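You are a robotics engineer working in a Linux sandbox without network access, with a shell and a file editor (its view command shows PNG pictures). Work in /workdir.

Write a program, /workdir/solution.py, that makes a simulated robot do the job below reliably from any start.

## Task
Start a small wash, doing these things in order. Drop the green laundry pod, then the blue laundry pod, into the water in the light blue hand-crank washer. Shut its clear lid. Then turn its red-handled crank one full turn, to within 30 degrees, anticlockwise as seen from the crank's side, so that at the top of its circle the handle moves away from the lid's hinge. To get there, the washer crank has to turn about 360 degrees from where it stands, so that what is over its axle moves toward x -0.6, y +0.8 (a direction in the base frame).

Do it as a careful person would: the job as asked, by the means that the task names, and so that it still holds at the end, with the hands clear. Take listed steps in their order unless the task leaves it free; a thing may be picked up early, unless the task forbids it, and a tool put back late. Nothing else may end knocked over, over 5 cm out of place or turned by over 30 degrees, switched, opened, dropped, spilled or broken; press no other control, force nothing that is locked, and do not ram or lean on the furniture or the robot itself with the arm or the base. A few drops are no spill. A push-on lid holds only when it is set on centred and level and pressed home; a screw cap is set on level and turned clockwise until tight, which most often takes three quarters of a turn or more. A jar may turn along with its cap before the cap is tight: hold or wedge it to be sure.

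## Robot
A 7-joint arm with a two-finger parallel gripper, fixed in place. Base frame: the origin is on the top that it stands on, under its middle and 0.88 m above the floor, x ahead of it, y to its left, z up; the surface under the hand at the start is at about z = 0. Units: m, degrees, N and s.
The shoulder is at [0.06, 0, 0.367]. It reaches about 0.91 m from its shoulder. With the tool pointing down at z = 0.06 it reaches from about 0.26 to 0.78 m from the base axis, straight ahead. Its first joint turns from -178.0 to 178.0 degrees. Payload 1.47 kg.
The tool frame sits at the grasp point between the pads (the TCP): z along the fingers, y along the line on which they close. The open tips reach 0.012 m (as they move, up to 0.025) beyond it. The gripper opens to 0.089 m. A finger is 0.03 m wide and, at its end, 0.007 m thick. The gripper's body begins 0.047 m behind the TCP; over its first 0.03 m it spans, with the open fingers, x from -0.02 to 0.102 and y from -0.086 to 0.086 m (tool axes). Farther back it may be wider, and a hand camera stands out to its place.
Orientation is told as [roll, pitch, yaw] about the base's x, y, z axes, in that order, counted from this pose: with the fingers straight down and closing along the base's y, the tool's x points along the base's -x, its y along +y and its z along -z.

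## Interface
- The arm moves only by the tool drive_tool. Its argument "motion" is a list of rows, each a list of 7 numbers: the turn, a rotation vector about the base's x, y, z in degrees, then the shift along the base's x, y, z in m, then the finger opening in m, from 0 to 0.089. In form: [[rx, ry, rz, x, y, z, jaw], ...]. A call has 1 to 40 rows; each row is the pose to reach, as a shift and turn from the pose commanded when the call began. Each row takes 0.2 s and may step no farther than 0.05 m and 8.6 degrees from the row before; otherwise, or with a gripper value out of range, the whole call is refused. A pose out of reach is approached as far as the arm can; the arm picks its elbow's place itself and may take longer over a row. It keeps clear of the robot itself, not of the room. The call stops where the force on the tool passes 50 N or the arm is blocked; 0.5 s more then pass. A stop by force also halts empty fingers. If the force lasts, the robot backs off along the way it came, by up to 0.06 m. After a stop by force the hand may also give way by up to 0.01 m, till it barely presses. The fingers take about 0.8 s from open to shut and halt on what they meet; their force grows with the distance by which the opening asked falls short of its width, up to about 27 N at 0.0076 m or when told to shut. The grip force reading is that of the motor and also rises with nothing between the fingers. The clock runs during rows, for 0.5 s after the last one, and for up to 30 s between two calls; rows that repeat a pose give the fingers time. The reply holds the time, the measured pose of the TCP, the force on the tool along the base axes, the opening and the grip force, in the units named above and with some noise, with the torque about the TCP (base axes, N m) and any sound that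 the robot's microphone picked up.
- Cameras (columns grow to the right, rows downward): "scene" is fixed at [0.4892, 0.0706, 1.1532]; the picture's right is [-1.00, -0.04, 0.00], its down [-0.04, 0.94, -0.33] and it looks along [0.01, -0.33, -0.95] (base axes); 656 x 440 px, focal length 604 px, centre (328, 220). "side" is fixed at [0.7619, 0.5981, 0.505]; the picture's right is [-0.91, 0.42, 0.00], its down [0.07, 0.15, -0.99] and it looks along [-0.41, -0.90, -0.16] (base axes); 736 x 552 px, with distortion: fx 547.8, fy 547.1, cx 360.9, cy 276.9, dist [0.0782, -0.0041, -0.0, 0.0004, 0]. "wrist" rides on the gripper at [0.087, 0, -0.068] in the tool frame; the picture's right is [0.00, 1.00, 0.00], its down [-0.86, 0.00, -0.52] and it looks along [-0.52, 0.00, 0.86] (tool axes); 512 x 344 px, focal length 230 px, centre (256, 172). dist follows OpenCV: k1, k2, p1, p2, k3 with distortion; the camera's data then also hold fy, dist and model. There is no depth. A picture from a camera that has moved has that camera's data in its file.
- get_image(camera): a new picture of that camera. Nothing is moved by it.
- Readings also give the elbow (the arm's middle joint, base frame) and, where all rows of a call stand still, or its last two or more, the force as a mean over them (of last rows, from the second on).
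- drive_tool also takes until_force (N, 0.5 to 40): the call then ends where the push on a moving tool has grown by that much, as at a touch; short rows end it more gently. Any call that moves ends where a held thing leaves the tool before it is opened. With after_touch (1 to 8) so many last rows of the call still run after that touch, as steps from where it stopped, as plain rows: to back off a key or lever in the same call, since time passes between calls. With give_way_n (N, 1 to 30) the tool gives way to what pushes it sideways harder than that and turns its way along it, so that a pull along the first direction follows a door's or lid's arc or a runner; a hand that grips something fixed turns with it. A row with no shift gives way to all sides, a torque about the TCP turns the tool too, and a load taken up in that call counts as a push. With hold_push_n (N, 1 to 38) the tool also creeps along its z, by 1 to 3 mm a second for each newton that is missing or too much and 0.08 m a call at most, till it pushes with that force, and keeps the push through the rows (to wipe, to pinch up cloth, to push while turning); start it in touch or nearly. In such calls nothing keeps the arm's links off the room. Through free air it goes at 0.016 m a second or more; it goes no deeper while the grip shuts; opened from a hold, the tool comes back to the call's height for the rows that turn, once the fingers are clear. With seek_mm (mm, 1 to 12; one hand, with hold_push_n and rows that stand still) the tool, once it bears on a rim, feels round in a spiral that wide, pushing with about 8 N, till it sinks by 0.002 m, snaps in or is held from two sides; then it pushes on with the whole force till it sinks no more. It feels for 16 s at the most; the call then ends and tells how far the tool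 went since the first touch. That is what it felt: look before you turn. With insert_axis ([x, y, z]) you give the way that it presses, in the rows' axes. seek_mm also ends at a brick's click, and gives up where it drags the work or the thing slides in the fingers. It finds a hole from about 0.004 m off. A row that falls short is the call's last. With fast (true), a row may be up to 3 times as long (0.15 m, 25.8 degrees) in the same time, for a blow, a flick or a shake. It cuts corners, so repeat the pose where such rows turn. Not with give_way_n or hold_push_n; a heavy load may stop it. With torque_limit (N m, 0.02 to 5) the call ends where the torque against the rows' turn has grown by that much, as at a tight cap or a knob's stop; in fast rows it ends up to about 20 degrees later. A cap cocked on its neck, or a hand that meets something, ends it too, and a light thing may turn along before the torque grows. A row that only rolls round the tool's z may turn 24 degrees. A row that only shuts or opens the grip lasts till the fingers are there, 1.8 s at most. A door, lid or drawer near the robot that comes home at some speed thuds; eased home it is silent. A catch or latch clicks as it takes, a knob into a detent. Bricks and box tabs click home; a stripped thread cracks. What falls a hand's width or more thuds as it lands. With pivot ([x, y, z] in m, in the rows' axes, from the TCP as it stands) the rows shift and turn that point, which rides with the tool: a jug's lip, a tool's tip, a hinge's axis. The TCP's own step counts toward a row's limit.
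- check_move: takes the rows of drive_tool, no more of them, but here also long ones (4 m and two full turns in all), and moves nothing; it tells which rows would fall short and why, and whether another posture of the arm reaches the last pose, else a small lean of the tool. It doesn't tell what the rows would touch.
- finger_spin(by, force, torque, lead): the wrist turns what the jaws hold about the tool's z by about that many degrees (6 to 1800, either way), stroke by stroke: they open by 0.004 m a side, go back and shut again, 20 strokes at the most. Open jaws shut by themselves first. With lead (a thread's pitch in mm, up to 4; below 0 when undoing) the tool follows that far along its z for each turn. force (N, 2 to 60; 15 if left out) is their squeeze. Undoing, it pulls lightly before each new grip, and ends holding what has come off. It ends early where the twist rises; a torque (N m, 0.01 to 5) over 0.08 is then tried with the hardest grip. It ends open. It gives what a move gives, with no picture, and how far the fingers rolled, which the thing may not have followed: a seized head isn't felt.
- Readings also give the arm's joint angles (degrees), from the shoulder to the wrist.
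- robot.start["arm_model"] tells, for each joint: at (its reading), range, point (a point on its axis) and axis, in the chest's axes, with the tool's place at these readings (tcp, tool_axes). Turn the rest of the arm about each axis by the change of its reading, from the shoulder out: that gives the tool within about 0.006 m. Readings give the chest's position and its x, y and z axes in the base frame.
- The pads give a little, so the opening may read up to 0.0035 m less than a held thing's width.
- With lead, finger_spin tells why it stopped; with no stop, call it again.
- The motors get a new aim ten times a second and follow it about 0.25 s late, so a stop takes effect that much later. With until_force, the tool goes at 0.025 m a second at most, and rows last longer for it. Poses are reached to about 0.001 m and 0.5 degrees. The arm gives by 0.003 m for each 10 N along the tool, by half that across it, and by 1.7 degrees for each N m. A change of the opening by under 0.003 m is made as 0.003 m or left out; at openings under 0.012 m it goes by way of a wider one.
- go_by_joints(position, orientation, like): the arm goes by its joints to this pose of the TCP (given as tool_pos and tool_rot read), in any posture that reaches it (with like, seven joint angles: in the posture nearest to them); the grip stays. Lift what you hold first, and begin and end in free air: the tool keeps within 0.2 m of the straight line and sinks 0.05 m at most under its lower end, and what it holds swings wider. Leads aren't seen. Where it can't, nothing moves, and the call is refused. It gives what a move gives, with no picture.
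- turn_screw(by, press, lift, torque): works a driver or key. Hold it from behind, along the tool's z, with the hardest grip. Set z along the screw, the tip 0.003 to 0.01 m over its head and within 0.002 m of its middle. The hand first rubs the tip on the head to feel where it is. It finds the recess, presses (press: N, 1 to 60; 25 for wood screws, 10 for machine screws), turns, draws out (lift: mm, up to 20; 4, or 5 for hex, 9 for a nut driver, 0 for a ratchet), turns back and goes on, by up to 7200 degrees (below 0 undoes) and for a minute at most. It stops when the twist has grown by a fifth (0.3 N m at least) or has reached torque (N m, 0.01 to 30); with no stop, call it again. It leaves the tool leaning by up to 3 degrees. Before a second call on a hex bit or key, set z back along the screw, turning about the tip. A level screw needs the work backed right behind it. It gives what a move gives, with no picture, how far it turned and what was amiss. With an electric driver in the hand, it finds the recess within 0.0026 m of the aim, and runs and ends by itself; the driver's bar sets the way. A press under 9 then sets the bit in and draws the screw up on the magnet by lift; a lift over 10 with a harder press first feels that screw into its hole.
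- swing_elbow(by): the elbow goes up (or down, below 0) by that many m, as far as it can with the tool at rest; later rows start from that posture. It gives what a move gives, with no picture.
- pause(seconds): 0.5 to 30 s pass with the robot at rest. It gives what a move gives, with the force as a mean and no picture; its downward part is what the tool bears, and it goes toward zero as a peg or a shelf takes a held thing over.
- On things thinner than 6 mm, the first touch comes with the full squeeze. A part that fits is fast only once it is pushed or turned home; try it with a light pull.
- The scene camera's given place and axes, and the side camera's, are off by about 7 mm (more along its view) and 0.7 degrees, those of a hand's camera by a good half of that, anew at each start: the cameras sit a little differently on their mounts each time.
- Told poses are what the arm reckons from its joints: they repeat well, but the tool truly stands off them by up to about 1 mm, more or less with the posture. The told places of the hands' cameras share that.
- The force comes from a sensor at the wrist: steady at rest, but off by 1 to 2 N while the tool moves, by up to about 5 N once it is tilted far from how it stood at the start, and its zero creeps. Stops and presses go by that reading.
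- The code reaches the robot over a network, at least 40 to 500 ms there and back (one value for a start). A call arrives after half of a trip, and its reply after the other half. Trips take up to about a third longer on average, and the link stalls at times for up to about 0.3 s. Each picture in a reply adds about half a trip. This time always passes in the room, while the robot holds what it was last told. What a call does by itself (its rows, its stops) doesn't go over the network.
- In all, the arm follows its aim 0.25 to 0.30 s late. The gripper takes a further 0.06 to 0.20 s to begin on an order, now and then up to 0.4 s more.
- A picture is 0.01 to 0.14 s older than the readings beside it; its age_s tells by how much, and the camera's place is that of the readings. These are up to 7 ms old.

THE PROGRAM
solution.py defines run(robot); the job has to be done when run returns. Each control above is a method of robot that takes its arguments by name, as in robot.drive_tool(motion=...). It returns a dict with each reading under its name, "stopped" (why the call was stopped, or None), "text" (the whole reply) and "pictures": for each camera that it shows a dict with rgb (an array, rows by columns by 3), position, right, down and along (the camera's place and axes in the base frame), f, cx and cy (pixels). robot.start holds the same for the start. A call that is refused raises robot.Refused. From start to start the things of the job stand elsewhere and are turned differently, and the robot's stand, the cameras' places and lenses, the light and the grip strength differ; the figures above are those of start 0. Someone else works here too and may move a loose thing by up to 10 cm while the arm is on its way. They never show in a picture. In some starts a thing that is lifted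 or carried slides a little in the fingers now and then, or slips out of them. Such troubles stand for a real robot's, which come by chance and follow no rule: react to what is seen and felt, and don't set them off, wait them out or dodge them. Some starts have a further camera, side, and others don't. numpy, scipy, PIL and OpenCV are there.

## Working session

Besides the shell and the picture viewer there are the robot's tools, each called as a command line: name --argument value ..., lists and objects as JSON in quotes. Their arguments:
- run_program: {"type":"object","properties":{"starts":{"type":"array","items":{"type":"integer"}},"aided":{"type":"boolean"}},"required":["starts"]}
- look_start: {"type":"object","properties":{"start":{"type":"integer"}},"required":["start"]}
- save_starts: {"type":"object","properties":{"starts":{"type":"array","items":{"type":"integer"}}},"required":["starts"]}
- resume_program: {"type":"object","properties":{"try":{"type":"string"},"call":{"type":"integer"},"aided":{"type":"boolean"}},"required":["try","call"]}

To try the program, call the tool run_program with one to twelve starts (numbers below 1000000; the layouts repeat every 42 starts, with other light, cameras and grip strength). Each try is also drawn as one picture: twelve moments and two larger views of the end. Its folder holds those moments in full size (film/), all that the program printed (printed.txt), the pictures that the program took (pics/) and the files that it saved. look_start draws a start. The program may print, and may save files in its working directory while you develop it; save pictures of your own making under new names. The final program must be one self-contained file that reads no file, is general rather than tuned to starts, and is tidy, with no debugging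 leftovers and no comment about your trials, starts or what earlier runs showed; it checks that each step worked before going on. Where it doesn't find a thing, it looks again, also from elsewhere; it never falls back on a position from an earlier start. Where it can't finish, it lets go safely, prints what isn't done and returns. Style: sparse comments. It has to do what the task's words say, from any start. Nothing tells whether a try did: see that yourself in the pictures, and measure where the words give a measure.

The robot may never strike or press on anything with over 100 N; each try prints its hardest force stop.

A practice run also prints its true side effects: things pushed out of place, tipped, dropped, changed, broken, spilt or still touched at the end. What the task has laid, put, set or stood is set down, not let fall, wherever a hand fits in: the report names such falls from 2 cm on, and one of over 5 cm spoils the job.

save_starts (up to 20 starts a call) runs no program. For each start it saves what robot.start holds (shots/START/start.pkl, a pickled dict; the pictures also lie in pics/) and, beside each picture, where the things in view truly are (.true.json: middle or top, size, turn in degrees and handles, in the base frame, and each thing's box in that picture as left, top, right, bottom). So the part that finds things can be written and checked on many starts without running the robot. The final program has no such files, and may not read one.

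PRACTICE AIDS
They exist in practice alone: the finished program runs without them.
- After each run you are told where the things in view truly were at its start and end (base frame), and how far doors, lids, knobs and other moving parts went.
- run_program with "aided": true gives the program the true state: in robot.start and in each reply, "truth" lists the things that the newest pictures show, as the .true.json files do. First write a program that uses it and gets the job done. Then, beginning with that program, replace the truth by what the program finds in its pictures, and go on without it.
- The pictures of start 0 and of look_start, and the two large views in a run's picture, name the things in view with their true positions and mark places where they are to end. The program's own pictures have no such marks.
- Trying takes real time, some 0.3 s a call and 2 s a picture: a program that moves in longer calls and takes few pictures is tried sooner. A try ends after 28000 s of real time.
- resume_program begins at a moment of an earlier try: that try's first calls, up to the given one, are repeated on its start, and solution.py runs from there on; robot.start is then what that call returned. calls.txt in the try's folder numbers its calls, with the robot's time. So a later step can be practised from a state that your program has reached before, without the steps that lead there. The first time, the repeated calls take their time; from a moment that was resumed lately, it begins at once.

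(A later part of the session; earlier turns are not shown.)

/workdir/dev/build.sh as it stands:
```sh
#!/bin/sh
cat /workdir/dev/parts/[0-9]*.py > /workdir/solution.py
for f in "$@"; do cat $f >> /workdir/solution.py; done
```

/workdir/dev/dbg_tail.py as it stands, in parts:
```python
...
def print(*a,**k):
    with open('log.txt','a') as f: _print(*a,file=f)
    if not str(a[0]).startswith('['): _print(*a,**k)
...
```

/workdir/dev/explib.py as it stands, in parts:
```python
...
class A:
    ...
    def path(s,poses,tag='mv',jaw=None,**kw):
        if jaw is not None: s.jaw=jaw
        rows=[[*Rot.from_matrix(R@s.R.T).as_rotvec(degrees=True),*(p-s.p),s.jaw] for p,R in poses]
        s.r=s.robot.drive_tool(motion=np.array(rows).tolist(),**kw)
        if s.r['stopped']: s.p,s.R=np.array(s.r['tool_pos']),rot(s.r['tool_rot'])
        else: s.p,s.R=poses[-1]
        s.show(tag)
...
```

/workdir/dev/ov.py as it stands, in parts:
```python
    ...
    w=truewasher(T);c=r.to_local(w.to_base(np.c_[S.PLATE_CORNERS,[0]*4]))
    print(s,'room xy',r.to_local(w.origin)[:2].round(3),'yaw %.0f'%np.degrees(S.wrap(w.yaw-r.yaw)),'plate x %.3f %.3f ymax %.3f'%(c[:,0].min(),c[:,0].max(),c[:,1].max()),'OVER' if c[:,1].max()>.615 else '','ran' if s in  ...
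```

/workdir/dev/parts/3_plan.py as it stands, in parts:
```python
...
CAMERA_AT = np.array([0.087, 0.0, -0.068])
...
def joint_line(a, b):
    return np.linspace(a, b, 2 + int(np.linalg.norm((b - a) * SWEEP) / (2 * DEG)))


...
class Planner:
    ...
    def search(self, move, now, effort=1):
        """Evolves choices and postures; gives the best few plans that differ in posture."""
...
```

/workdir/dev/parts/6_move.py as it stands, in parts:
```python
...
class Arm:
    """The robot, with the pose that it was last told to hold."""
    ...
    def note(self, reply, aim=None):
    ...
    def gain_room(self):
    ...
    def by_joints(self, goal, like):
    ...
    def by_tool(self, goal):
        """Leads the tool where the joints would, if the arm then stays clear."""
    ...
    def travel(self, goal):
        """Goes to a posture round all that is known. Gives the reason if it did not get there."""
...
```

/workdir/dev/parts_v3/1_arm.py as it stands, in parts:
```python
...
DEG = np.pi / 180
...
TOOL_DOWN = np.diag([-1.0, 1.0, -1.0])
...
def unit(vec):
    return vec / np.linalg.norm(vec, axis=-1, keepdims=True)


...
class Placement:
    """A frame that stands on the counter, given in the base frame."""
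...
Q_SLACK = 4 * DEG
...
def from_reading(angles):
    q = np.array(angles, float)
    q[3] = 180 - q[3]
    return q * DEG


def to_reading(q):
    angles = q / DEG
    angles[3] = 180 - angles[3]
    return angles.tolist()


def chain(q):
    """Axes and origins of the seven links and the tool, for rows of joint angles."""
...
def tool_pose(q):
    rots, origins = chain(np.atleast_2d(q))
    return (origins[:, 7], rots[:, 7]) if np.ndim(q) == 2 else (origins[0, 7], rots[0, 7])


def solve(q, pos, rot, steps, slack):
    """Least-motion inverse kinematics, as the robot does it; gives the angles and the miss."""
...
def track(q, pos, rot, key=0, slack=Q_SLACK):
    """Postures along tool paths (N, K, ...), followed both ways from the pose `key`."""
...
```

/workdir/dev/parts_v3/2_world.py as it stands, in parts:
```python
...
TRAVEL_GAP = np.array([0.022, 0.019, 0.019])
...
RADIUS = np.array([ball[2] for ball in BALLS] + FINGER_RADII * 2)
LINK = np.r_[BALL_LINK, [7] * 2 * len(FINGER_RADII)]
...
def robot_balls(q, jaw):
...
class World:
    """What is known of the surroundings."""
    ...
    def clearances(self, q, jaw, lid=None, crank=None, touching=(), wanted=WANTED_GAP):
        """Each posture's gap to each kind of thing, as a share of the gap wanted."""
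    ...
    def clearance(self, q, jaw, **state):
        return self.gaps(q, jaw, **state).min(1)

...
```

```bash
cd /workdir; cut -c1-230 runs/057_start1013/log.txt | grep -v -E "pods |grip " | head -70; grep -H ODD runs/057*/log.txt | cut -c1-240 | head
```

```text
[   0   2] room 2 1.02 (-0.3676 -0.5052 0.5)
[   8   2] reach LookAtWasher 1.63 [5,-4,-9,118,-1,47,24] 
[   8   2]   fit 1 (0.6471 0.0085 276.7) c -0.1 [72 18  1] [1. 1. 1.] True 
[  10   3]    go None [-9,1,4,113,-3,66,69] dev 13 self 2.23
[  14   3]    go None [-26,7,24,96,-6,69,134] dev 9 lid 1.81
[  15   3] reach LookAtWasher 1.41 [-27,8,25,95,-7,70,134] 
[  15   3]   fit 1 (0.6558 0.0105 277.2) c 1.7 [67 18  8] [0.93 1.   1.  ] True 
[  15   4]   fit 2 (0.6504 0.0057 277.0) c 0.8 [134  36   9] [0.93 1.   1.  ] True [-0.3 -2.9 -7.7 -0.   0.1  0.1]
[  15   6] room 4 0.83 (-0.3694 -0.5089 0.8)
[  23   7]    go None [-12,4,23,116,-8,64,137] dev 7 self 2.23
[  24   7]    go None [2,1,21,136,-9,58,140] dev 14 self 2.23
[  26   7] reach Look 1.72 [15,-3,21,156,-9,52,143] 
[  29   8]    go None [1,-1,28,158,-7,49,69] dev 11 self 2.23
[  32   8]    go None [-12,0,34,160,-5,46,-5] dev 21 self 2.23
[  33   8]    go None [-12,0,34,160,-5,46,-5] dev 21 self 2.23
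[  33   8] reach Pick 1.64 [9,0,12,160,-5,46,-5] 
[  47   9]    go None [11,2,-4,147,-8,59,6] dev 9 self 2.23
[  50   9]    go None [22,3,-25,120,-9,51,36] dev 11 self 2.23
[  52   9] reach Drop 1.38 [22,7,-20,116,-7,42,50] 
[  52   9]   fit 1 (0.6508 0.0063 276.3) c 0.8 [58  0  0] [1. 0. 0.] False 
[  62   9]   tub green [ 0.048 -0.018  0.105]
Done: drop in the green pod
[  68  10] reach Look 1.72 [-8,-4,-11,156,-36,41,98] 
[  71  10] reach Pick 1.39 [6,7,-39,152,-14,34,150] 
[  88  11] reach Drop 1.39 [31,8,-26,116,-11,42,54] 
[  88  12]   fit 1 (0.6506 0.0059 277.1) c 0.8 [55  0  0] [0.92 0.   0.  ] False 
[  99  12]   tub blue [ 0.012 -0.024  0.105]
Done: drop in the blue pod
[ 104  12] reach LookAtWasher 1.72 [26,-2,-27,117,-11,47,29] 
[ 104  12]   fit 1 (0.6500 0.0057 276.5) c -0.4 [63 18  0] [1. 1. 0.] True 
[ 110  13] reach LookAtWasher 1.53 [20,28,-32,73,10,83,148] 
[ 110  13]   fit 1 (0.6506 0.0055 277.0) c 0.8 [65 18  5] [0.97 1.   1.  ] True 
[ 110  13]   fit 2 (0.6502 0.0055 276.7) c 0.2 [128  36   5] [0.98 1.   1.  ] True [-0.2 -3.1 -7.9 -0.   0.1  0.1]
[ 116  14] reach TipLid 1.31 [19,16,-32,82,37,58,-9] 
[ 122  14]    ! None ['heard: click'] F [0.3, 0.0, 0.2] pos [0.6513, -0.0174, 0.4281]
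[ 130  14] reach PushLid 1.30 [28,22,-25,90,2,80,-24] 
[ 135  14]    ! stopped in row 3: the force on the tool changed by as much as was asked; the commanded pose now lies on the row's line, as far along as the tool got [] F [-0.8, 0.3, 0.8] pos [0.5791, 0.0455, 0.2507]
Done: shut the lid
[ 138  14] reach LookAtWasher 1.72 [28,9,-36,101,6,60,-20] 
[ 138  15]   fit 1 (0.6503 0.0061 276.8) c 0.5 [59 18  0] [0.86 1.   0.  ] True 
[ 144  15] reach LookAtWasher 1.72 [17,19,-12,85,-14,74,109] 
[ 144  15]   fit 1 (0.6504 0.0062 276.6) c -0.2 [51  9  1] [0.85 0.82 1.  ] True 
[ 144  16]   fit 2 (0.6503 0.0060 276.6) c -0.2 [110  27   1] [0.85 0.93 1.  ] True [-0.1 -3.2 -8.   0.   0.1  0.1]
[ 154  21] reach GuideCrank 1.17 [0,52,-12,45,-11,93,73] -0-90
[ 181  22] reach LookAtWasher 1.72 [8,-1,-11,115,-7,48,29] 
[ 181  22]   fit 1 (0.6503 0.0061 276.3) c 89.1 [60 18  0] [0.92 1.   0.  ] True 
[ 187  23] reach LookAtWasher 1.72 [14,32,-14,65,-6,89,140] 
[ 187  23]   fit 1 (0.6500 0.0063 276.8) c 86.4 [59 15  0] [0.89 0.94 0.  ] True 
[ 187  23]   fit 2 (0.6502 0.0062 276.7) c 84.0 [119  32   1] [0.91 0.97 1.  ] True [-0.2 -3.2 -7.7  0.   0.1  0.1]
[ 204  30] reach GuideCrank 1.16 [-5,12,-28,144,133,47,-67] 84-124
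[ 222  31]    go None [-5,45,-30,134,168,141,-85] dev 13 room 0.80
[ 230  31] reach LookAtWasher 1.56 [5,-3,-17,117,14,48,-38] 
[ 230  31]   fit 1 (0.6499 0.0059 276.5) c 121.3 [60 18  0] [0.83 1.   0.  ] True 
[ 235  31] reach LookAtWasher 1.72 [16,8,-12,100,-16,63,103] 
[ 235  32]   fit 1 (0.6500 0.0060 276.9) c 120.3 [50 18  5] [0.86 1.   1.  ] True 
[ 235  32]   fit 2 (0.6500 0.0058 277.2) c 118.8 [109  36   5] [0.84 1.   1.  ] True [-0.1 -3.3 -7.8  0.   0.1  0.1]
[ 254  42] reach TurnCrank 0.81 [-4,44,-44,98,71,81,-1] 119-239
[ 299  43] reach LookAtWasher 1.72 [-16,13,9,92,2,66,-22] 
[ 299  43]   fit 1 (0.6497 0.0062 275.8) c 243.0 [63 18  1] [0.91 1.   1.  ] True 
[ 304  44] reach LookAtWasher 1.72 [-8,21,13,80,-16,79,101] 
[ 304  44]   fit 1 (0.6504 0.0058 275.9) c 241.8 [53 18  8] [0.9 1.  1. ] True 
[ 304  44]   fit 2 (0.6500 0.0059 275.9) c 242.3 [116  36   8] [0.91 1.   0.89] True [ 0.  -3.3 -7.8  0.   0.1  0.1]
[ 318  48]    ! the force on the tool passed its limit at 61 N (the readings are from after the stop); the commanded pose is now the measured one [] F [-0.8, 1.2, 0.3] pos [0.823, -0.0741, 0.272]
[ 318  48]    go the force on the tool passed its limit at 61 N (the readings are from after the stop); the commanded pose is now the measured one [-39,75,3,65,140,89,121] dev 41 lid -0.20
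[ 318  48]   travel the force on the tool passed its limit at 61 N (the readings are from after the stop); the commanded pose is now the measured one
[ 328  51] reach GuideCrank 0.98 [-38,59,-3,86,92,79,134] 242-332
[ 358  51] reach LookAtWasher 1.72 [1,26,3,71,-13,84,95] 
[ 358  52]   fit 1 (0.6504 0.0060 276.6) c 330.6 [51 12  8] [0.86 1.   1.  ] True 
[ 363  52] reach LookAtWasher 1.45 [-12,18,2,84,7,73,-31] 
[ 363  52]   fit 1 (0.6513 0.0055 276.4) c 330.0 [68 18  3] [0.94 1.   1.  ] True 
```

```bash
cd /workdir/runs/057_start1013; ls; grep -n -E " 30[4-9]\.| 31[0-9]\.| 32[0-9]\." calls.txt | cut -c1-420 | head -30
```

```text
calls.txt
film
film.png
log.txt
pics
printed.txt
solution.py
views.txt
152:152 304.3 s go_by_joints
153:153 304.4 s get_image
154:154 309.9 s drive_tool
155:155 311.9 s go_by_joints
156:156 313.6 s go_by_joints
157:157 316.1 s go_by_joints
158:158 317.7 s go_by_joints
159:159 322.2 s drive_tool
160:160 325.6 s go_by_joints
161:161 326.8 s go_by_joints
162:162 327.9 s go_by_joints
```

```bash
cd /workdir; cat > solution.py <<'E'
def run(robot):
    s = robot.start
    print(s['joint angles'], s['tool_pos'], s['tool_rot'], s['opening'], s['stopped'])
    print(s['text'][-300:])
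E
```

```text
(no output)
```

resume_program --try "057_start1013" --call 157

```text
start 1013: the program ran to its end; ended at 316 s after 0 calls; force stops 0; side effects: none; picture: runs/058_start1013/film.png
truly, at the start (base frame, m): laundry pod middle [0.215, 0.044, 0.009], turned -152.0 degrees; hand-crank washer middle [0.661, 0.006, 0.109], turned -84.0 degrees; laundry pod middle [0.275, -0.212, 0.009], turned 101.0 degrees; hand-crank washer lid middle [0.74, 0.017, 0.333], turned to 74.7 degrees (shut 0.0, open 100.0); washer crank middle [0.668, -0.155, 0.201], turned to -0.0 degrees (shut 0.0, open 360.0)
truly, at the end (base frame, m): laundry pod middle [0.629, -0.06, 0.103], turned 14.0 degrees; hand-crank washer middle [0.661, 0.006, 0.109], turned -84.0 degrees; laundry pod middle [0.622, -0.012, 0.103], turned 171.0 degrees; hand-crank washer lid middle [0.651, 0.007, 0.218], turned to -0.0 degrees (shut 0.0, open 100.0); washer crank middle [0.713, -0.15, 0.124], turned to 239.2 degrees (shut 0.0, open 360.0); spin dryer power switch middle [1.06, -0.069, 0.076], turned to -0.0 degrees (shut 0.0, open 12.0); spin dryer lid middle [1.11, -0.239, 0.281], turned to -0.0 degrees (shut 0.0, open 100.0); salt block middle [0.864, -0.313, 0.62], turned -177.0 degrees; dryer sheet box middle [0.722, -0.305, 0.635], turned -179.0 degrees; spin dryer drum middle [1.11, -0.239, 0.137], turned to -0.0 degrees (shut 0.0, open 360.0)
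truly, parts that move: hand-crank washer lid turns from 0 (shut) to 100 (open) degrees: 74.7 at the start, -0 to 74.7 on the way, -0 at the end; washer crank turns from 0 (shut) to 360 (open) degrees: -0 at the start, -0 to 239.2 on the way, 239.2 at the end; detergent dispenser pump slides from 0 (shut) to 14 (open) mm: -0 at the start, -0 to -0 on the way, -0 at the end; top centre laundry drawer slides from 0 (shut) to 420 (open) mm: 0 at the start, 0 to 0 on the way, 0 at the end; right laundry drawer slides from 0 (shut) to 420 (open) mm: 0 at the start, 0 to 0 on the way, 0 at the end; spin dryer lid turns from 0 (shut) to 100 (open) degrees: -0 at the start, -0 to -0 on the way, -0 at the end; spin dryer power switch turns from 0 (shut) to 12 (open) degrees: -0 at the start, -0 to -0 on the way, -0 at the end; spin dryer drum turns from 0 (shut) to 360 (open) degrees: -0 at the start, -0 to -0 on the way, -0 at the end
[-16.8, 64.7, -3.1, 55.5, 103.6, 93.1, 121.6] [0.8063, 0.0115, 0.3469] [101.9, -27.8, -27.9] 0.05 None
-27.8, -27.9]
wrist_force: [-0.5, -0.3, 0.6]
ft_torque: [-0.04, 0.07, 0.02]
opening: 0.05
grip_force: 0.1
joint angles: [-16.8, 64.7, -3.1, 55.5, 103.6, 93.1, 121.6]
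elbow: [0.3339, -0.0861, 0.445]
chest position: [-0.0001, 0.0, 0.3669]
chest axes: [[1.0, 0.0, 0.0], [0.0, 1.0, 0.0], [0.0, 0.0, 1.0]]
```

resume_program --try "057_start1013" --call 158

```text
start 1013: the program ran to its end; ended at 318 s after 0 calls; force stops 1, the hardest at 61 N; side effects: crank washer lid is still touched; picture: runs/059_start1013/film.png
truly, at the start (base frame, m): laundry pod middle [0.215, 0.044, 0.009], turned -152.0 degrees; hand-crank washer middle [0.661, 0.006, 0.109], turned -84.0 degrees; laundry pod middle [0.275, -0.212, 0.009], turned 101.0 degrees; hand-crank washer lid middle [0.74, 0.017, 0.333], turned to 74.7 degrees (shut 0.0, open 100.0); washer crank middle [0.668, -0.155, 0.201], turned to -0.0 degrees (shut 0.0, open 360.0)
truly, at the end (base frame, m): laundry pod middle [0.629, -0.06, 0.103], turned 14.0 degrees; hand-crank washer middle [0.661, 0.006, 0.109], turned -84.0 degrees; laundry pod middle [0.622, -0.012, 0.103], turned 171.0 degrees; hand-crank washer lid middle [0.65, 0.007, 0.218], turned to -0.0 degrees (shut 0.0, open 100.0); washer crank middle [0.712, -0.15, 0.124], turned to 239.1 degrees (shut 0.0, open 360.0); spin dryer power switch middle [1.06, -0.069, 0.076], turned to -0.0 degrees (shut 0.0, open 12.0); spin dryer lid middle [1.11, -0.239, 0.281], turned to -0.0 degrees (shut 0.0, open 100.0); spin dryer drum middle [1.11, -0.239, 0.137], turned to -0.0 degrees (shut 0.0, open 360.0); drip tub middle [0.915, -0.3, 0.014], turned 0.0 degrees; spin dryer middle [1.08, -0.218, 0.139], turned 180.0 degrees; salt block middle [0.864, -0.313, 0.62], turned -177.0 degrees; dryer sheet box middle [0.722, -0.305, 0.635], turned -179.0 degrees
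truly, parts that move: hand-crank washer lid turns from 0 (shut) to 100 (open) degrees: 74.7 at the start, -0 to 74.7 on the way, -0 at the end; washer crank turns from 0 (shut) to 360 (open) degrees: -0 at the start, -0 to 239.2 on the way, 239.1 at the end; spin dryer power switch turns from 0 (shut) to 12 (open) degrees: -0 at the start, -0 to -0 on the way, -0 at the end; spin dryer lid turns from 0 (shut) to 100 (open) degrees: -0 at the start, -0 to -0 on the way, -0 at the end; spin dryer drum turns from 0 (shut) to 360 (open) degrees: -0 at the start, -0 to -0 on the way, -0 at the end
[-37.6, 69.0, 28.3, 69.2, 99.2, 70.9, 119.5] [0.8229, -0.074, 0.2721] [107.4, -5.3, -49.0] 0.05 the force on the tool passed its limit at 61 N (the readings are from after the stop); the commanded pose is now the measured one
71, 0.429]
chest position: [-0.0001, -0.0001, 0.3669]
chest axes: [[1.0, -0.0002, 0.0], [0.0002, 1.0, 0.0], [0.0, 0.0, 1.0]]
stops so far: 1, the hardest at 61 N
stopped: the force on the tool passed its limit at 61 N (the readings are from after the stop); the commanded pose is now the measured one
```

```bash
cd /workdir/dev; ./build.sh; cat > /tmp/a.py <<'E'
import sys;sys.path.insert(0,'/workdir')
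from solution import *
np.set_printoptions(precision=3,suppress=True,linewidth=150)
w=World();w.room=Placement(-0.3694,-0.5089,0.8*DEG);w.washer=Placement(.65,.0059,275.9*DEG);w.washer_doubt=.002;w.lid=(0,0);w.crank=242*DEG
a=from_reading([-16.8,64.7,-3.1,55.5,103.6,93.1,121.6]);g=from_reading([-39,75,3,65,140,89,121]);s=from_reading([-37.6,69.0,28.3,69.2,99.2,70.9,119.5])
for n,q in (('a',a),('g',g),('s',s)):
    p,r=tool_pose(q);print(n,p,r[:,2],r[:,0],'elbow',chain(q[None])[1][0,3])
print('line',w.clearance(joint_line(a,g),.05,wanted=TRAVEL_GAP).round(2))
pg,rg=tool_pose(g)
for t in np.arange(1,2.3,.1):
    q=a+(s-a)*t;p,r=tool_pose(q);print('%.1f'%t,np.round(to_reading(q)),(p-pg).round(3),Rotation.from_matrix(r@rg.T).magnitude()/DEG)
pos,rot=tool_pose(joint_line(a,g));P,m=track(a[None],pos[None],rot[None]);print('tracked',np.round(to_reading(P[0,-1])),m)
print(tool_pose(joint_line(a,g))[0][::2])
q,m=solve(s[None],pg[None],rg[None],30,Q_SLACK);print('from s',np.round(to_reading(q[0])),m)
print({k:v.round(2) for k,v in w.clearances(np.array([a,s,g,q[0]]),.05,wanted=TRAVEL_GAP).items()})
E
OMP_NUM_THREADS=1 python3 /tmp/a.py
```

```text
a [0.807 0.011 0.347] [0.373 0.91  0.182] [-0.782  0.414 -0.466] elbow [ 0.334 -0.086  0.445]
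g [ 0.768 -0.349  0.247] [0.852 0.115 0.511] [-0.18   0.981  0.078] elbow [ 0.292 -0.185  0.392]
s [ 0.823 -0.074  0.272] [0.702 0.647 0.298] [-0.653  0.751 -0.092] elbow [ 0.305 -0.157  0.429]
line [1.63 1.52 1.45 1.41 1.41 1.26 1.17 1.29 1.63 1.92 2.1  2.23 2.23 2.23 2.13 1.94]
1.0 [-38.  69.  28.  69.  99.  71. 120.] [0.055 0.275 0.025] 34.658621900329145
1.1 [-40.  69.  31.  71.  99.  69. 119.] [0.055 0.27  0.023] 33.11004797776159
1.2 [-42.  70.  35.  72.  98.  66. 119.] [0.055 0.266 0.022] 31.74450841378753
1.3 [-44.  70.  38.  73.  98.  64. 119.] [0.054 0.263 0.023] 30.555422169089937
1.4 [-46.  71.  41.  75.  97.  62. 119.] [0.054 0.26  0.026] 29.532496564179333
1.5 [-48.  71.  44.  76.  97.  60. 118.] [0.053 0.257 0.03 ] 28.66179996582219
1.6 [-50.  72.  47.  77.  97.  58. 118.] [0.052 0.254 0.035] 27.926122655858908
1.7 [-52.  72.  50.  79.  96.  55. 118.] [0.051 0.251 0.042] 27.305596559987826
1.8 [-54.  72.  53.  80.  96.  53. 118.] [0.049 0.249 0.05 ] 26.778497856149354
1.9 [-56.  73.  57.  82.  95.  51. 118.] [0.047 0.246 0.06 ] 26.322129556770776
2.0 [-58.  73.  60.  83.  95.  49. 117.] [0.045 0.242 0.071] 25.913680671667954
2.1 [-60.  74.  63.  84.  94.  46. 117.] [0.043 0.239 0.083] 25.53098076848345
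2.2 [-63.  74.  66.  86.  94.  44. 117.] [0.04  0.235 0.097] 25.153102930279342
tracked [-42.  75.   8.  65. 136.  87. 119.] [0.]
[[ 0.807  0.011  0.347]
 [ 0.814 -0.032  0.34 ]
 [ 0.818 -0.078  0.331]
 [ 0.818 -0.125  0.32 ]
 [ 0.815 -0.174  0.308]
 [ 0.807 -0.224  0.293]
 [ 0.795 -0.274  0.276]
 [ 0.778 -0.324  0.258]]
from s [-55.  80.  31.  63. 115.  76. 113.] [0.]
{'counter': array([11.17,  6.79,  3.28,  3.28]), 'stand': array([6.  , 7.31, 7.4 , 8.33]), 'self': array([2.23, 2.23, 2.23, 2.23]), 'room': array([1.63, 2.27, 1.94, 1.07]), 'washer': array([2.46, 0.59, 5.52, 5.52]), 'lid': array([ 2.15, -0.13,  6.5 ,  6.5 ]), 'knob': array([ 3.78,  3.97,  9.89, 10.7 ]), 'handle': array([5.39, 1.9 , 4.72, 4.72])}
```

```bash
cd /workdir; python3 - <<'E'
import re,glob,collections
n=0;ref=[];big=[]
for f in sorted(glob.glob('runs/0*/log.txt')):
    if int(f[5:8])<30: continue
    for l in open(f):
        m=re.search(r'go (.*) (\[[-\d,]+\]) dev (\d+) (\w+) (\S+)',l)
        if not m: continue
        q=eval(m[2]);d=int(m[3])
        if m[1]=='refused': ref.append((f[5:18],q,d))
        elif (d>=22 and abs(q[1])>14) or d>45 or m[1]!='None': big.append((f[5:18],m[1][:25],q,d,m[4],m[5]))
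print(len(ref),len(big))
for r in ref[-45:]: print('R',*r)
for b in big[-45:]: print(*b)
E
grep -c go_by_joints runs/05[57]*/calls.txt | awk -F: '{s+=$2}END{print s, NR}'
```

```text
14 18
R 044_start372/ [-57, -16, 33, 147, 50, 8, -99] 52
R 047_start474/ [-26, 11, 6, 163, 53, -10, -94] 39
R 047_start474/ [-20, -2, -8, 146, 40, -15, -57] 20
R 047_start478/ [-12, 18, 5, 158, 88, -9, -94] 67
R 047_start478/ [-41, -8, 21, 141, 87, 10, -116] 31
R 047_start483/ [121, 40, -72, 136, 15, 100, 71] 40
R 047_start483/ [112, 55, -40, 66, 13, 139, 133] 23
R 047_start514/ [-22, 65, 0, 66, 121, 94, 123] 47
R 055_start1029 [113, 51, -43, 79, -19, 73, 81] 15
R 055_start1029 [112, 48, -41, 70, 2, 84, 94] 7
R 055_start1029 [115, 48, -59, 90, 13, 42, 109] 20
R 055_start1043 [-22, 60, 21, 61, 101, 95, 58] 54
R 057_start1018 [-26, 47, 30, 88, 100, 95, 102] 49
R 057_start1021 [-74, 58, 32, 62, 121, 82, -20] 50
038_start240/ the held thing left the t [-9, 3, -37, 143, -19, 49, -7] 8 self 2.23
041_start271/ the held thing left the t [-3, 42, -8, 57, 0, 106, -27] 1 self 2.23
044_start372/ the arm was blocked; the  [-163, 51, 72, 134, 138, -66, 94] 8 room 0.50
044_start372/ the arm was blocked (fore [-158, 37, 44, 132, 152, -77, 68] 11 room 0.57
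044_start456/ the arm was blocked (fore [-152, 45, 73, 155, 115, -59, 62] 3 room 0.46
044_start456/ the arm was blocked; the  [-158, 40, 76, 158, 116, -54, 66] 7 room 0.76
044_start456/ the arm was blocked (fore [-154, 40, 74, 156, 117, -54, 63] 9 room 0.43
044_start456/ the arm was blocked (fore [-154, 41, 74, 156, 116, -55, 62] 8 room 0.74
044_start456/ the arm was blocked (fore [-156, 43, 77, 156, 117, -53, 61] 4 room 0.44
044_start456/ the arm was blocked (fore [-158, 43, 76, 154, 117, -56, 62] 10 room 0.44
047_start483/ None [41, -57, 10, 62, 9, 12, -54] 37 self 2.23
047_start483/ the arm was blocked; the  [-26, 61, 60, 126, -41, 96, -149] 3 room 0.24
047_start483/ the arm was blocked (uppe [-30, 61, 62, 129, -45, 91, -146] 7 room 0.24
047_start497/ None [-17, 69, 4, 41, 120, 85, -52] 33 self 2.23
055_start1045 the held thing left the t [11, 47, -43, 116, 25, 109, 124] 7 self 2.23
057_start1013 the force on the tool pas [-39, 75, 3, 65, 140, 89, 121] 41 lid -0.20
057_start1018 the held thing left the t [9, -3, -28, 144, 11, 43, 46] 30 room 1.79
057_start1018 the held thing left the t [-21, -5, 6, 137, 11, 37, -11] 21 room 2.23
2159 20
```

```bash
cd /workdir/dev; cat > e15.py <<'E'


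def run(robot):
    import json
    w=World();w.room=Placement(-0.3694,-0.5089,0.8*DEG);w.washer=Placement(.65,.0059,275.9*DEG);w.washer_doubt=.002;w.lid=(0,0);w.crank=242*DEG
    arm=Arm(robot,w);rng=np.random.default_rng(1)
    arm.travel(from_reading([60,20,0,90,0,70,0]))
    lo=np.array([35,10,-60,180-150,-160,-60,-160])*DEG;hi=np.array([95,80,60,180-45,160,130,160])*DEG
    step=np.array([30,25,30,25,50,40,90])*DEG;out=open('walk.txt','w');n=0
    for _ in range(20000):
        g=arm.q+rng.uniform(-1,1,7)*step
        if rng.uniform()<.5: g[4]=np.clip(np.sign(arm.q[4])*rng.uniform(90,150)*DEG,arm.q[4]-step[4],arm.q[4]+step[4])
        g=np.clip(g,lo,hi)
        c=w.clearance(joint_line(arm.q,g),arm.jaw,wanted=TRAVEL_GAP)
        if c.min()<min(1.5,c[0]-.05) or tool_pose(g)[0][1]<.3: continue
        a=arm.q.copy();r=arm.by_joints(g,g)
        out.write(json.dumps([a.tolist(),g.tolist(),arm.q.tolist(),r])+'\n');out.flush();n+=1
        if r and r!='refused': arm.gain_room()
        if n>=500: break
E
./build.sh e15.py
```

```text
(no output)
```

resume_program --try "057_start1013" --call 153

```text
start 1013: the program ran to its end; ended at 1339 s after 503 calls; force stops 0; side effects: none; picture: runs/060_start1013/film.png
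truly, at the start (base frame, m): laundry pod middle [0.215, 0.044, 0.009], turned -152.0 degrees; hand-crank washer middle [0.661, 0.006, 0.109], turned -84.0 degrees; laundry pod middle [0.275, -0.212, 0.009], turned 101.0 degrees; hand-crank washer lid middle [0.74, 0.017, 0.333], turned to 74.7 degrees (shut 0.0, open 100.0); washer crank middle [0.668, -0.155, 0.201], turned to -0.0 degrees (shut 0.0, open 360.0)
truly, at the end (base frame, m): laundry pod middle [0.629, -0.06, 0.103], turned 14.0 degrees; hand-crank washer middle [0.661, 0.006, 0.109], turned -84.0 degrees; laundry pod middle [0.622, -0.012, 0.103], turned 171.0 degrees; hand-crank washer lid middle [0.651, 0.007, 0.218], turned to -0.0 degrees (shut 0.0, open 100.0); washer crank middle [0.713, -0.15, 0.124], turned to 239.2 degrees (shut 0.0, open 360.0)
truly, parts that move: hand-crank washer lid turns from 0 (shut) to 100 (open) degrees: 74.7 at the start, -0 to 74.7 on the way, -0 at the end; washer crank turns from 0 (shut) to 360 (open) degrees: -0 at the start, -0 to 239.2 on the way, 239.2 at the end; detergent dispenser pump slides from 0 (shut) to 14 (open) mm: -0 at the start, -0 to -0 on the way, -0 at the end; top centre laundry drawer slides from 0 (shut) to 420 (open) mm: 0 at the start, 0 to 0 on the way, 0 at the end; right laundry drawer slides from 0 (shut) to 420 (open) mm: 0 at the start, 0 to 0 on the way, 0 at the end; spin dryer lid turns from 0 (shut) to 100 (open) degrees: -0 at the start, -0 to -0 on the way, -0 at the end; spin dryer power switch turns from 0 (shut) to 12 (open) degrees: -0 at the start, -0 to -0 on the way, -0 at the end; spin dryer drum turns from 0 (shut) to 360 (open) degrees: -0 at the start, -0 to -0 on the way, -0 at the end
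```

```bash
cd /workdir/dev; ./build.sh; cat > /tmp/b.py <<'E'
import sys,json;sys.path.insert(0,'/workdir')
from solution import *
np.set_printoptions(precision=3,suppress=True,linewidth=150)
R=[json.loads(l) for l in open('/workdir/runs/060_start1013/walk.txt')]
a,g,q=(np.array([r[i] for r in R]) for i in range(3));ref=np.array([r[3]=='refused' for r in R])
dev=np.abs(g-q).max(1)/DEG
off=np.linalg.norm(robot_balls(g,.05)-robot_balls(q,.05),axis=2).max(1)
print(len(R),ref.sum(),np.percentile(dev[~ref],[10,25,50,75,90,95,99]),np.percentile(off[~ref],[10,25,50,75,90,95,99]))
Q=lambda q:str(np.round(to_reading(q.copy())).astype(int).tolist()).replace(' ','')
for i in np.nonzero(ref|(off>.03))[0][:40]: print('R' if ref[i] else ' ',Q(a[i]),Q(g[i]),'' if ref[i] else Q(q[i]),'%.3f'%off[i])
E
OMP_NUM_THREADS=1 python3 /tmp/b.py
```

```text
500 6 [ 0.417  0.752  1.627  2.886  5.304  6.835 11.749] [0.001 0.002 0.003 0.006 0.009 0.011 0.022]
R [95,10,7,110,-131,101,-18] [85,15,20,129,-148,130,66]  0.172
R [89,32,-42,95,-102,76,-67] [95,51,-39,83,-135,101,-107]  0.318
R [91,40,-9,96,-100,97,15] [95,47,-16,105,-143,130,61]  0.181
  [60,10,12,61,-130,-28,-18] [48,25,16,59,-93,-60,67] [26,36,66,54,-131,-46,79] 0.081
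  [26,36,66,54,-131,-46,79] [35,58,60,45,-109,-20,136] [23,64,98,78,18,-14,-16] 0.188
R [36,56,30,60,115,60,-103] [46,73,31,45,139,83,-160]  0.142
R [49,10,-13,115,91,96,-160] [35,23,-26,111,121,104,-94]  0.352
R [35,10,53,74,112,67,141] [46,32,41,70,132,90,140]  0.223
  [80,10,25,106,99,-52,161] [95,22,5,101,57,-57,160] [58,33,56,97,48,-72,144] 0.094
  [82,23,-10,65,129,42,-25] [89,38,17,73,152,71,37] [73,45,44,72,138,64,29] 0.062
```

```bash
cd /workdir/dev; cat >> /tmp/b.py <<'E'
print()
up=tool_pose(g)[1][:,2,2]
for i in np.nonzero((np.abs(g[:,4])>115*DEG)&(g[:,5]>70*DEG))[0][:40]: print('R' if ref[i] else ' ',Q(g[i]),'' if ref[i] else np.round((q[i]-g[i])/DEG).astype(int),'%.3f up %.2f'%(off[i],up[i]))
for lo,hi in zip(np.arange(-1,1,.25),np.arange(-.75,1.1,.25)):
    m=(up>=lo)&(up<hi);print(lo,m.sum(),(ref&m).sum(),(~ref&m&(off>.03)).sum(),np.median(off[m&~ref]).round(4))
E
OMP_NUM_THREADS=1 python3 /tmp/b.py | tail -n +12
```

```text
  [44,20,13,140,-160,73,160] [-1  0  2  0  0  1  0] 0.003 up 0.02
  [95,26,-5,71,-124,86,62] [-2  0  3  0 -1  1  0] 0.004 up 0.58
  [95,10,-23,83,-124,70,88] [-8  0  9  0 -1  1 -1] 0.011 up 0.56
  [95,10,16,112,-118,94,-18] [ 4  0 -4  0  1 -1  0] 0.006 up 0.40
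  [95,10,7,110,-131,101,-18] [0 0 0 0 0 0 0] 0.002 up 0.64
R [85,15,20,129,-148,130,66]  0.172 up 0.86
  [92,34,-13,124,-142,97,-160] [0 0 0 0 0 0 0] 0.001 up 0.49
  [85,34,12,137,-123,95,-108] [ 0  0 -1  0  0  0  0] 0.002 up 0.07
  [76,13,21,144,-116,127,-43] [0 0 1 0 0 0 0] 0.001 up 0.64
  [78,10,26,128,-145,127,-115] [ 3  0 -3  0  1 -1  0] 0.005 up 0.85
  [64,27,36,143,-139,130,-37] [ 1  0 -1  0  1  0  0] 0.002 up 0.60
  [82,14,23,120,-119,113,3] [-1  0  1  0  0  0  0] 0.001 up 0.51
  [72,16,30,113,-126,130,63] [ 1  0 -1  0  1  0  0] 0.002 up 0.65
  [95,10,14,113,-150,93,36] [-1  0  1  0  0  0  0] 0.001 up 0.73
  [69,29,37,115,-131,122,16] [ 2  0 -2  0  1 -1  1] 0.004 up 0.55
  [75,10,-9,105,-149,100,98] [0 0 1 0 0 0 0] 0.003 up 0.85
  [49,16,6,123,-140,125,43] [0 0 0 0 0 0 0] 0.000 up 0.83
  [77,26,29,135,-123,130,-39] [ 2 -1 -2  0  1 -1  1] 0.006 up 0.60
  [88,64,-33,73,-123,100,135] [0 0 0 0 0 0 0] 0.001 up 0.85
  [85,42,-40,55,-123,86,154] [0 0 1 0 0 0 0] 0.002 up 0.86
R [95,51,-39,83,-135,101,-107]  0.318 up 0.93
  [95,18,-38,93,-116,96,-133] [-2  0  2  0 -1  0  0] 0.003 up 0.61
  [95,27,-24,68,-132,105,-160] [ 1  0 -1  0  1  0  0] 0.003 up 0.78
  [95,34,-20,53,-136,130,-105] [ 1  0 -2  0  2  0  1] 0.004 up 0.59
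  [95,37,-42,61,-117,129,-52] [ 0  0 -1  0  1  0  0] 0.003 up 0.60
R [95,47,-16,105,-143,130,61]  0.181 up 0.93
  [95,21,-4,108,-147,71,3] [-2  0  3  0  0  1 -1] 0.004 up 0.42
  [77,15,-17,101,-126,93,-86] [0 0 0 0 0 0 0] 0.001 up 0.61
  [81,32,-41,107,-136,94,-113] [0 0 0 0 0 0 0] 0.001 up 0.78
  [85,10,-25,96,-156,92,-70] [0 0 0 0 0 0 0] 0.001 up 0.92
  [70,23,-30,73,-148,80,-95] [ 2  1 -3  0  1  0  1] 0.005 up 0.91
  [94,10,-23,91,-160,108,-160] [ 2  0 -2  0  0  0  0] 0.003 up 0.95
  [70,11,-18,108,-136,86,-160] [-1  0  1  0  0  0  0] 0.001 up 0.63
R [46,73,31,45,139,83,-160]  0.142 up 0.87
  [45,80,60,90,130,110,67] [-1  2  2  0 -2 -1 -1] 0.010 up 0.89
  [70,42,49,122,129,130,-36] [-2  2  3  0 -2 -2 -1] 0.010 up 0.98
  [64,35,28,98,137,124,-21] [-3  1  3  0 -2 -1 -1] 0.008 up 0.95
  [83,14,13,102,128,130,-97] [-3  0  3  0 -1  0  0] 0.005 up 0.73
  [44,10,29,94,115,127,-65] [ 2  0 -3  0  1  0  0] 0.003 up 0.52
  [35,10,0,136,131,82,-160] [ 1  0 -1  0  0  1  0] 0.002 up 0.24
-1.0 32 0 0 0.0033
-0.75 68 0 0 0.0037
-0.5 65 0 0 0.0043
-0.25 67 0 0 0.0035
0.0 85 0 3 0.0033
0.25 63 1 0 0.0026
0.5 57 0 1 0.0031
0.75 63 5 0 0.0038
```

```bash
cd /workdir/dev; python3 - <<'E'
import json,numpy as np
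R=[json.loads(l) for l in open('/workdir/runs/060_start1013/walk.txt')]
bad=[r[:2] for r in R if r[3]=='refused' or np.abs(np.array(r[1])-r[2]).max()>.4]
open('e16.py','w').write('''

BAD=%s
def run(robot):
    import json
    w=World();w.room=Placement(-0.3694,-0.5089,0.8*DEG);w.washer=Placement(.65,.0059,275.9*DEG);w.washer_doubt=.002;w.lid=(0,0);w.crank=242*DEG
    arm=Arm(robot,w);rng=np.random.default_rng(2)
    Q=lambda q:str(np.round(to_reading(q.copy())).astype(int).tolist()).replace(' ','')
    arm.travel(from_reading([60,20,0,90,0,70,0]))
    log=open('bad.txt','w')
    def go(g):
        pos,rot=tool_pose(g)
        try:
            arm.note(robot.go_by_joints(position=pos.tolist(),orientation=Rotation.from_matrix(rot@TOOL_DOWN).as_euler('xyz',degrees=True).tolist(),like=to_reading(g.copy())),(pos,rot))
            return 'dev %%.0f'%%(np.abs(arm.q-g).max()/DEG)
        except robot.Refused as e: return 'REF '+str(e)[:160]
    for a,g in np.array(BAD):
        print(Q(a),Q(g),file=log)
        for k in range(3):
            r=arm.travel(a)
            print('   ',r,'%%.0f'%%(np.abs(arm.q-a).max()/DEG),go(g+(k==2)*rng.normal(size=7)*2*DEG),file=log,flush=True)
        arm.travel(a);r=arm.by_tool(g);print('    tool',r,'%%.0f'%%(np.abs(arm.q-g).max()/DEG),go(g),file=log,flush=True)
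    arm.travel(from_reading([60,20,0,90,0,70,0]))
    lo=np.array([35,-20,-70,180-165,-160,-60,-160])*DEG;hi=np.array([95,80,70,180-45,160,130,160])*DEG
    step=np.array([30,25,30,25,50,40,90])*DEG;out=open('walk.txt','w');n=0
    for _ in range(20000):
        g=np.clip(arm.q+rng.uniform(-1,1,7)*step,lo,hi)
        c=w.clearance(joint_line(arm.q,g),arm.jaw,wanted=TRAVEL_GAP)
        if c.min()<min(1.5,c[0]-.05) or tool_pose(g)[0][1]<.2: continue
        a=arm.q.copy();pos,rot=tool_pose(joint_line(a,g));P,m=track(a[None],pos[None],rot[None])
        r=arm.by_tool(g)
        out.write(json.dumps([a.tolist(),g.tolist(),arm.q.tolist(),r,P[0,-1].tolist()])+'\\n');out.flush();n+=1
        if r and r!='refused': arm.gain_room()
        if n>=300: break
'''%json.dumps(np.round(bad,4).tolist()))
print(len(bad))
E
./build.sh e16.py
```

```text
10
```

resume_program --try "057_start1013" --call 153

```text
start 1013: the program ran to its end; ended at 2187 s after 442 calls; force stops 0; side effects: none; picture: runs/061_start1013/film.png
truly, at the start (base frame, m): laundry pod middle [0.215, 0.044, 0.009], turned -152.0 degrees; hand-crank washer middle [0.661, 0.006, 0.109], turned -84.0 degrees; laundry pod middle [0.275, -0.212, 0.009], turned 101.0 degrees; hand-crank washer lid middle [0.74, 0.017, 0.333], turned to 74.7 degrees (shut 0.0, open 100.0); washer crank middle [0.668, -0.155, 0.201], turned to -0.0 degrees (shut 0.0, open 360.0)
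truly, at the end (base frame, m): laundry pod middle [0.629, -0.06, 0.103], turned 14.0 degrees; hand-crank washer middle [0.661, 0.006, 0.109], turned -84.0 degrees; laundry pod middle [0.622, -0.012, 0.103], turned 171.0 degrees; hand-crank washer lid middle [0.651, 0.007, 0.218], turned to -0.0 degrees (shut 0.0, open 100.0); washer crank middle [0.713, -0.15, 0.124], turned to 239.2 degrees (shut 0.0, open 360.0)
truly, parts that move: hand-crank washer lid turns from 0 (shut) to 100 (open) degrees: 74.7 at the start, -0 to 74.7 on the way, -0 at the end; washer crank turns from 0 (shut) to 360 (open) degrees: -0 at the start, -0 to 239.2 on the way, 239.2 at the end; top centre laundry drawer slides from 0 (shut) to 420 (open) mm: 0 at the start, 0 to 0 on the way, 0 at the end
```

```bash
cd /workdir/dev; ./build.sh; cut -c1-190 ../runs/061_start1013/bad.txt | sed 's/REF go_by_joints: //' | cut -c1-150; cat > /tmp/c.py <<'E'
import sys,json;sys.path.insert(0,'/workdir')
from solution import *
np.set_printoptions(precision=4,suppress=True,linewidth=150)
R=[json.loads(l) for l in open('/workdir/runs/061_start1013/walk.txt')]
a,g,q,p=(np.array([r[i] for r in R]) for i in (0,1,2,4));ok=np.array([r[3] is None for r in R])
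import collections;print(collections.Counter(str(r[3])[:30] for r in R))
off=lambda u,v:np.linalg.norm(robot_balls(u,.05)-robot_balls(v,.05),axis=2).max(1)
P=[25,50,75,90,95,99,100]
e=off(p,q);d=off(p,g)
print('pred err',np.percentile(e[ok],P),'\ndrift',np.percentile(d[ok],P))
Q=lambda q:str(np.round(to_reading(q.copy())).astype(int).tolist()).replace(' ','')
for i in np.argsort(-e)[:8]: print(Q(a[i]),Q(g[i]),Q(p[i]),Q(q[i]),'%.3f %.3f'%(e[i],d[i]),str(R[i][3])[:12])
E
OMP_NUM_THREADS=1 python3 /tmp/c.py
```

```text
[95,10,7,110,-131,101,-18] [85,15,20,129,-148,130,66]
    None 1 REF it found no way there; nothing moved
    None 1 REF it found no way there; nothing moved
    None 1 dev 2
    tool None 6 dev 1
[89,32,-42,95,-102,76,-67] [95,51,-39,83,-135,101,-107]
    None 2 REF it found no way there; nothing moved
    None 2 REF it found no way there; nothing moved
    None 2 REF it found no way there; nothing moved
    tool None 11 dev 1
[91,40,-9,96,-100,97,15] [95,47,-16,105,-143,130,61]
    None 1 REF it found no way there; nothing moved
    None 1 REF it found no way there; nothing moved
    None 1 REF it found no way there; nothing moved
    tool None 7 dev 0
[60,10,12,61,-131,-28,-18] [48,25,16,59,-93,-60,67]
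    None 7 dev 50
    None 1 dev 49
    None 1 dev 48
    tool None 1 dev 2
[26,36,66,54,-131,-46,79] [35,58,60,45,-109,-20,136]
    None 1 dev 146
    None 0 dev 149
    None 0 dev 79
    tool None 9 dev 9
[36,56,30,60,115,60,-103] [46,73,31,45,139,83,-160]
    None 1 REF it found no way there; nothing moved
    None 1 REF it found no way there; nothing moved
    None 1 REF it found no way there; nothing moved
    tool None 8 dev 2
[49,10,-13,115,91,96,-160] [35,23,-26,111,121,104,-94]
    None 1 REF it found no way there; nothing moved
    None 1 REF it found no way there; nothing moved
    None 1 dev 112
    tool None 7 dev 3
[35,10,53,74,112,67,141] [46,32,41,70,132,90,140]
    None 3 REF it found no way there; nothing moved
    None 3 REF it found no way there; nothing moved
    None 3 REF it found no way there; nothing moved
    tool None 17 dev 3
[81,10,25,106,99,-51,161] [95,22,5,101,57,-57,160]
    None 0 dev 51
    None 2 dev 51
    None 1 dev 3
    tool None 13 dev 6
[82,23,-10,65,129,42,-25] [89,38,17,73,152,71,37]
    None 4 dev 28
    None 4 dev 69
    None 4 dev 4
    tool None 1 dev 1
Counter({'None': 292, 'refused': 8})
pred err [0.0019 0.0027 0.0045 0.0067 0.008  0.0184 0.1124] 
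drift [0.0082 0.0198 0.0381 0.0573 0.0731 0.0945 0.1027]
[41,71,50,55,-128,26,-92] [65,80,40,75,-93,-8,-11] [50,99,71,80,-110,17,-27] [41,71,50,55,-128,26,-92] 0.631 0.110 refused
[38,4,-12,45,-87,4,-73] [35,16,-38,55,-104,-21,-30] [32,13,-32,61,-99,-18,-40] [38,4,-12,45,-87,4,-73] 0.356 0.017 refused
[70,67,-3,58,-151,97,-73] [84,80,-12,45,-160,76,13] [78,79,2,46,-172,78,7] [70,67,-3,58,-151,97,-73] 0.344 0.036 refused
[56,76,70,52,-87,102,-58] [35,63,70,45,-37,82,-43] [34,72,92,43,-60,89,-38] [56,76,70,52,-87,102,-58] 0.335 0.053 refused
[53,29,1,52,-160,90,-28] [78,41,-12,45,-160,91,5] [69,40,7,46,-172,93,1] [53,29,1,52,-160,90,-28] 0.305 0.031 refused
[41,95,71,85,-46,-47,40] [58,80,70,62,-52,-49,113] [55,93,92,67,-62,-39,97] [41,95,71,85,-46,-47,40] 0.253 0.065 refused
[32,66,82,52,-131,0,-72] [46,74,70,45,-160,39,5] [44,84,91,46,-172,42,-7] [32,66,82,52,-131,0,-72] 0.217 0.057 refused
[32,66,82,52,-131,0,-72] [35,51,70,52,-100,22,-8] [33,61,92,54,-117,32,-13] [32,66,82,52,-131,0,-72] 0.183 0.056 refused
```

```bash
cd /workdir/dev; cat > /tmp/d.py <<'E'
import sys,json;sys.path.insert(0,'/workdir')
from solution import *
np.set_printoptions(precision=3,suppress=True,linewidth=170)
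R=[json.loads(l) for l in open('/workdir/runs/060_start1013/walk.txt')]
R.append([from_reading([-16.8,64.7,-3.1,55.5,103.6,93.1,121.6]),from_reading([-39,75,3,65,140,89,121]),np.zeros(7),'refused'])
bad=np.array([r[3]=='refused' or np.abs(np.array(r[1])-r[2]).max()>.4 for r in R])
F={}
for r in R:
    L=np.linspace(r[0],r[1],30);rots,o=chain(L);p=o[:,7];rot=rots[:,7]
    f={}
    d=unit(p[-1]-p[0]);v=p-p[0];f['line']=np.linalg.norm(v-np.outer(v@d,d),axis=1).max()
    sink=lambda z:min(z[0],z[-1])-z.min()
    f['sink']=sink(p[:,2]);f['flange']=sink(o[:,6,2]);f['wrist']=sink(o[:,4,2]);f['elbow']=sink(o[:,3,2]);f['cam']=sink((p+rot@CAMERA_AT)[:,2])
    low=min(p[0,2],p[-1,2])
    f['fl_tcp']=low-o[:,6,2].min();f['wr_tcp']=low-o[:,4,2].min();f['el_tcp']=low-o[:,3,2].min()
    f['fl_abs']=-o[:,6,2].min();f['wr_abs']=-o[:,4,2].min()
    f['fl_mix']=min(low,o[0,6,2])-o[:,6,2].min();f['wr_mix']=min(low,o[0,4,2])-o[:,4,2].min()
    B=robot_balls(L,.05);z=(B[...,2]-RADIUS)[:,LINK>=3].min(1);f['balls']=sink(z);f['balls_mix']=min(low,z[0])-z.min()
    t=np.arccos(-rot[:,2,2]);f['tilt']=t.max()-max(t[0],t[-1])
    F.setdefault('_',[])
    for k,x in f.items(): F.setdefault(k,[]).append(x)
del F['_']
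for k,x in F.items():
    x=np.array(x);print('%-9s'%k,x[bad],'good above min bad:',(x[~bad]>=np.sort(x[bad])[1]).sum(),'max good %.3f'%x[~bad].max())
E
OMP_NUM_THREADS=1 python3 /tmp/d.py
```

```text
line      [0.005 0.027 0.027 0.029 0.028 0.01  0.025 0.015 0.02  0.026 0.03 ] good above min bad: 403 max good 0.091
sink      [0.    0.    0.    0.009 0.    0.    0.    0.    0.    0.    0.   ] good above min bad: 490 max good 0.015
flange    [0. 0. 0. 0. 0. 0. 0. 0. 0. 0. 0.] good above min bad: 490 max good 0.011
wrist     [0. 0. 0. 0. 0. 0. 0. 0. 0. 0. 0.] good above min bad: 490 max good 0.006
elbow     [0. 0. 0. 0. 0. 0. 0. 0. 0. 0. 0.] good above min bad: 490 max good 0.001
cam       [0. 0. 0. 0. 0. 0. 0. 0. 0. 0. 0.] good above min bad: 490 max good 0.031
fl_tcp    [ 0.13   0.096  0.06   0.017  0.035  0.114  0.042  0.133 -0.066  0.11   0.077] good above min bad: 184 max good 0.149
wr_tcp    [ 0.19   0.16   0.124  0.022  0.089  0.163  0.033  0.212 -0.02   0.135  0.067] good above min bad: 153 max good 0.255
el_tcp    [-0.036  0.035 -0.136  0.142  0.168  0.099 -0.138  0.252 -0.142  0.088 -0.145] good above min bad: 249 max good 0.478
fl_abs    [-0.471 -0.458 -0.334 -0.737 -0.633 -0.398 -0.438 -0.713 -0.543 -0.543 -0.171] good above min bad: 434 max good -0.136
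wr_abs    [-0.411 -0.395 -0.27  -0.732 -0.579 -0.349 -0.446 -0.634 -0.498 -0.518 -0.18 ] good above min bad: 386 max good -0.129
fl_mix    [ 0.103  0.038  0.014  0.017  0.035  0.043  0.036  0.121 -0.066  0.11   0.077] good above min bad: 84 max good 0.147
wr_mix    [ 0.132  0.107  0.099  0.022  0.089  0.096  0.033  0.152 -0.02   0.135  0.067] good above min bad: 64 max good 0.200
balls     [0. 0. 0. 0. 0. 0. 0. 0. 0. 0. 0.] good above min bad: 490 max good 0.018
balls_mix [0.126 0.09  0.074 0.04  0.106 0.081 0.066 0.074 0.026 0.147 0.174] good above min bad: 112 max good 0.246
tilt      [0.    0.    0.    0.    0.043 0.    0.    0.    0.    0.    0.   ] good above min bad: 490 max good 0.339
```

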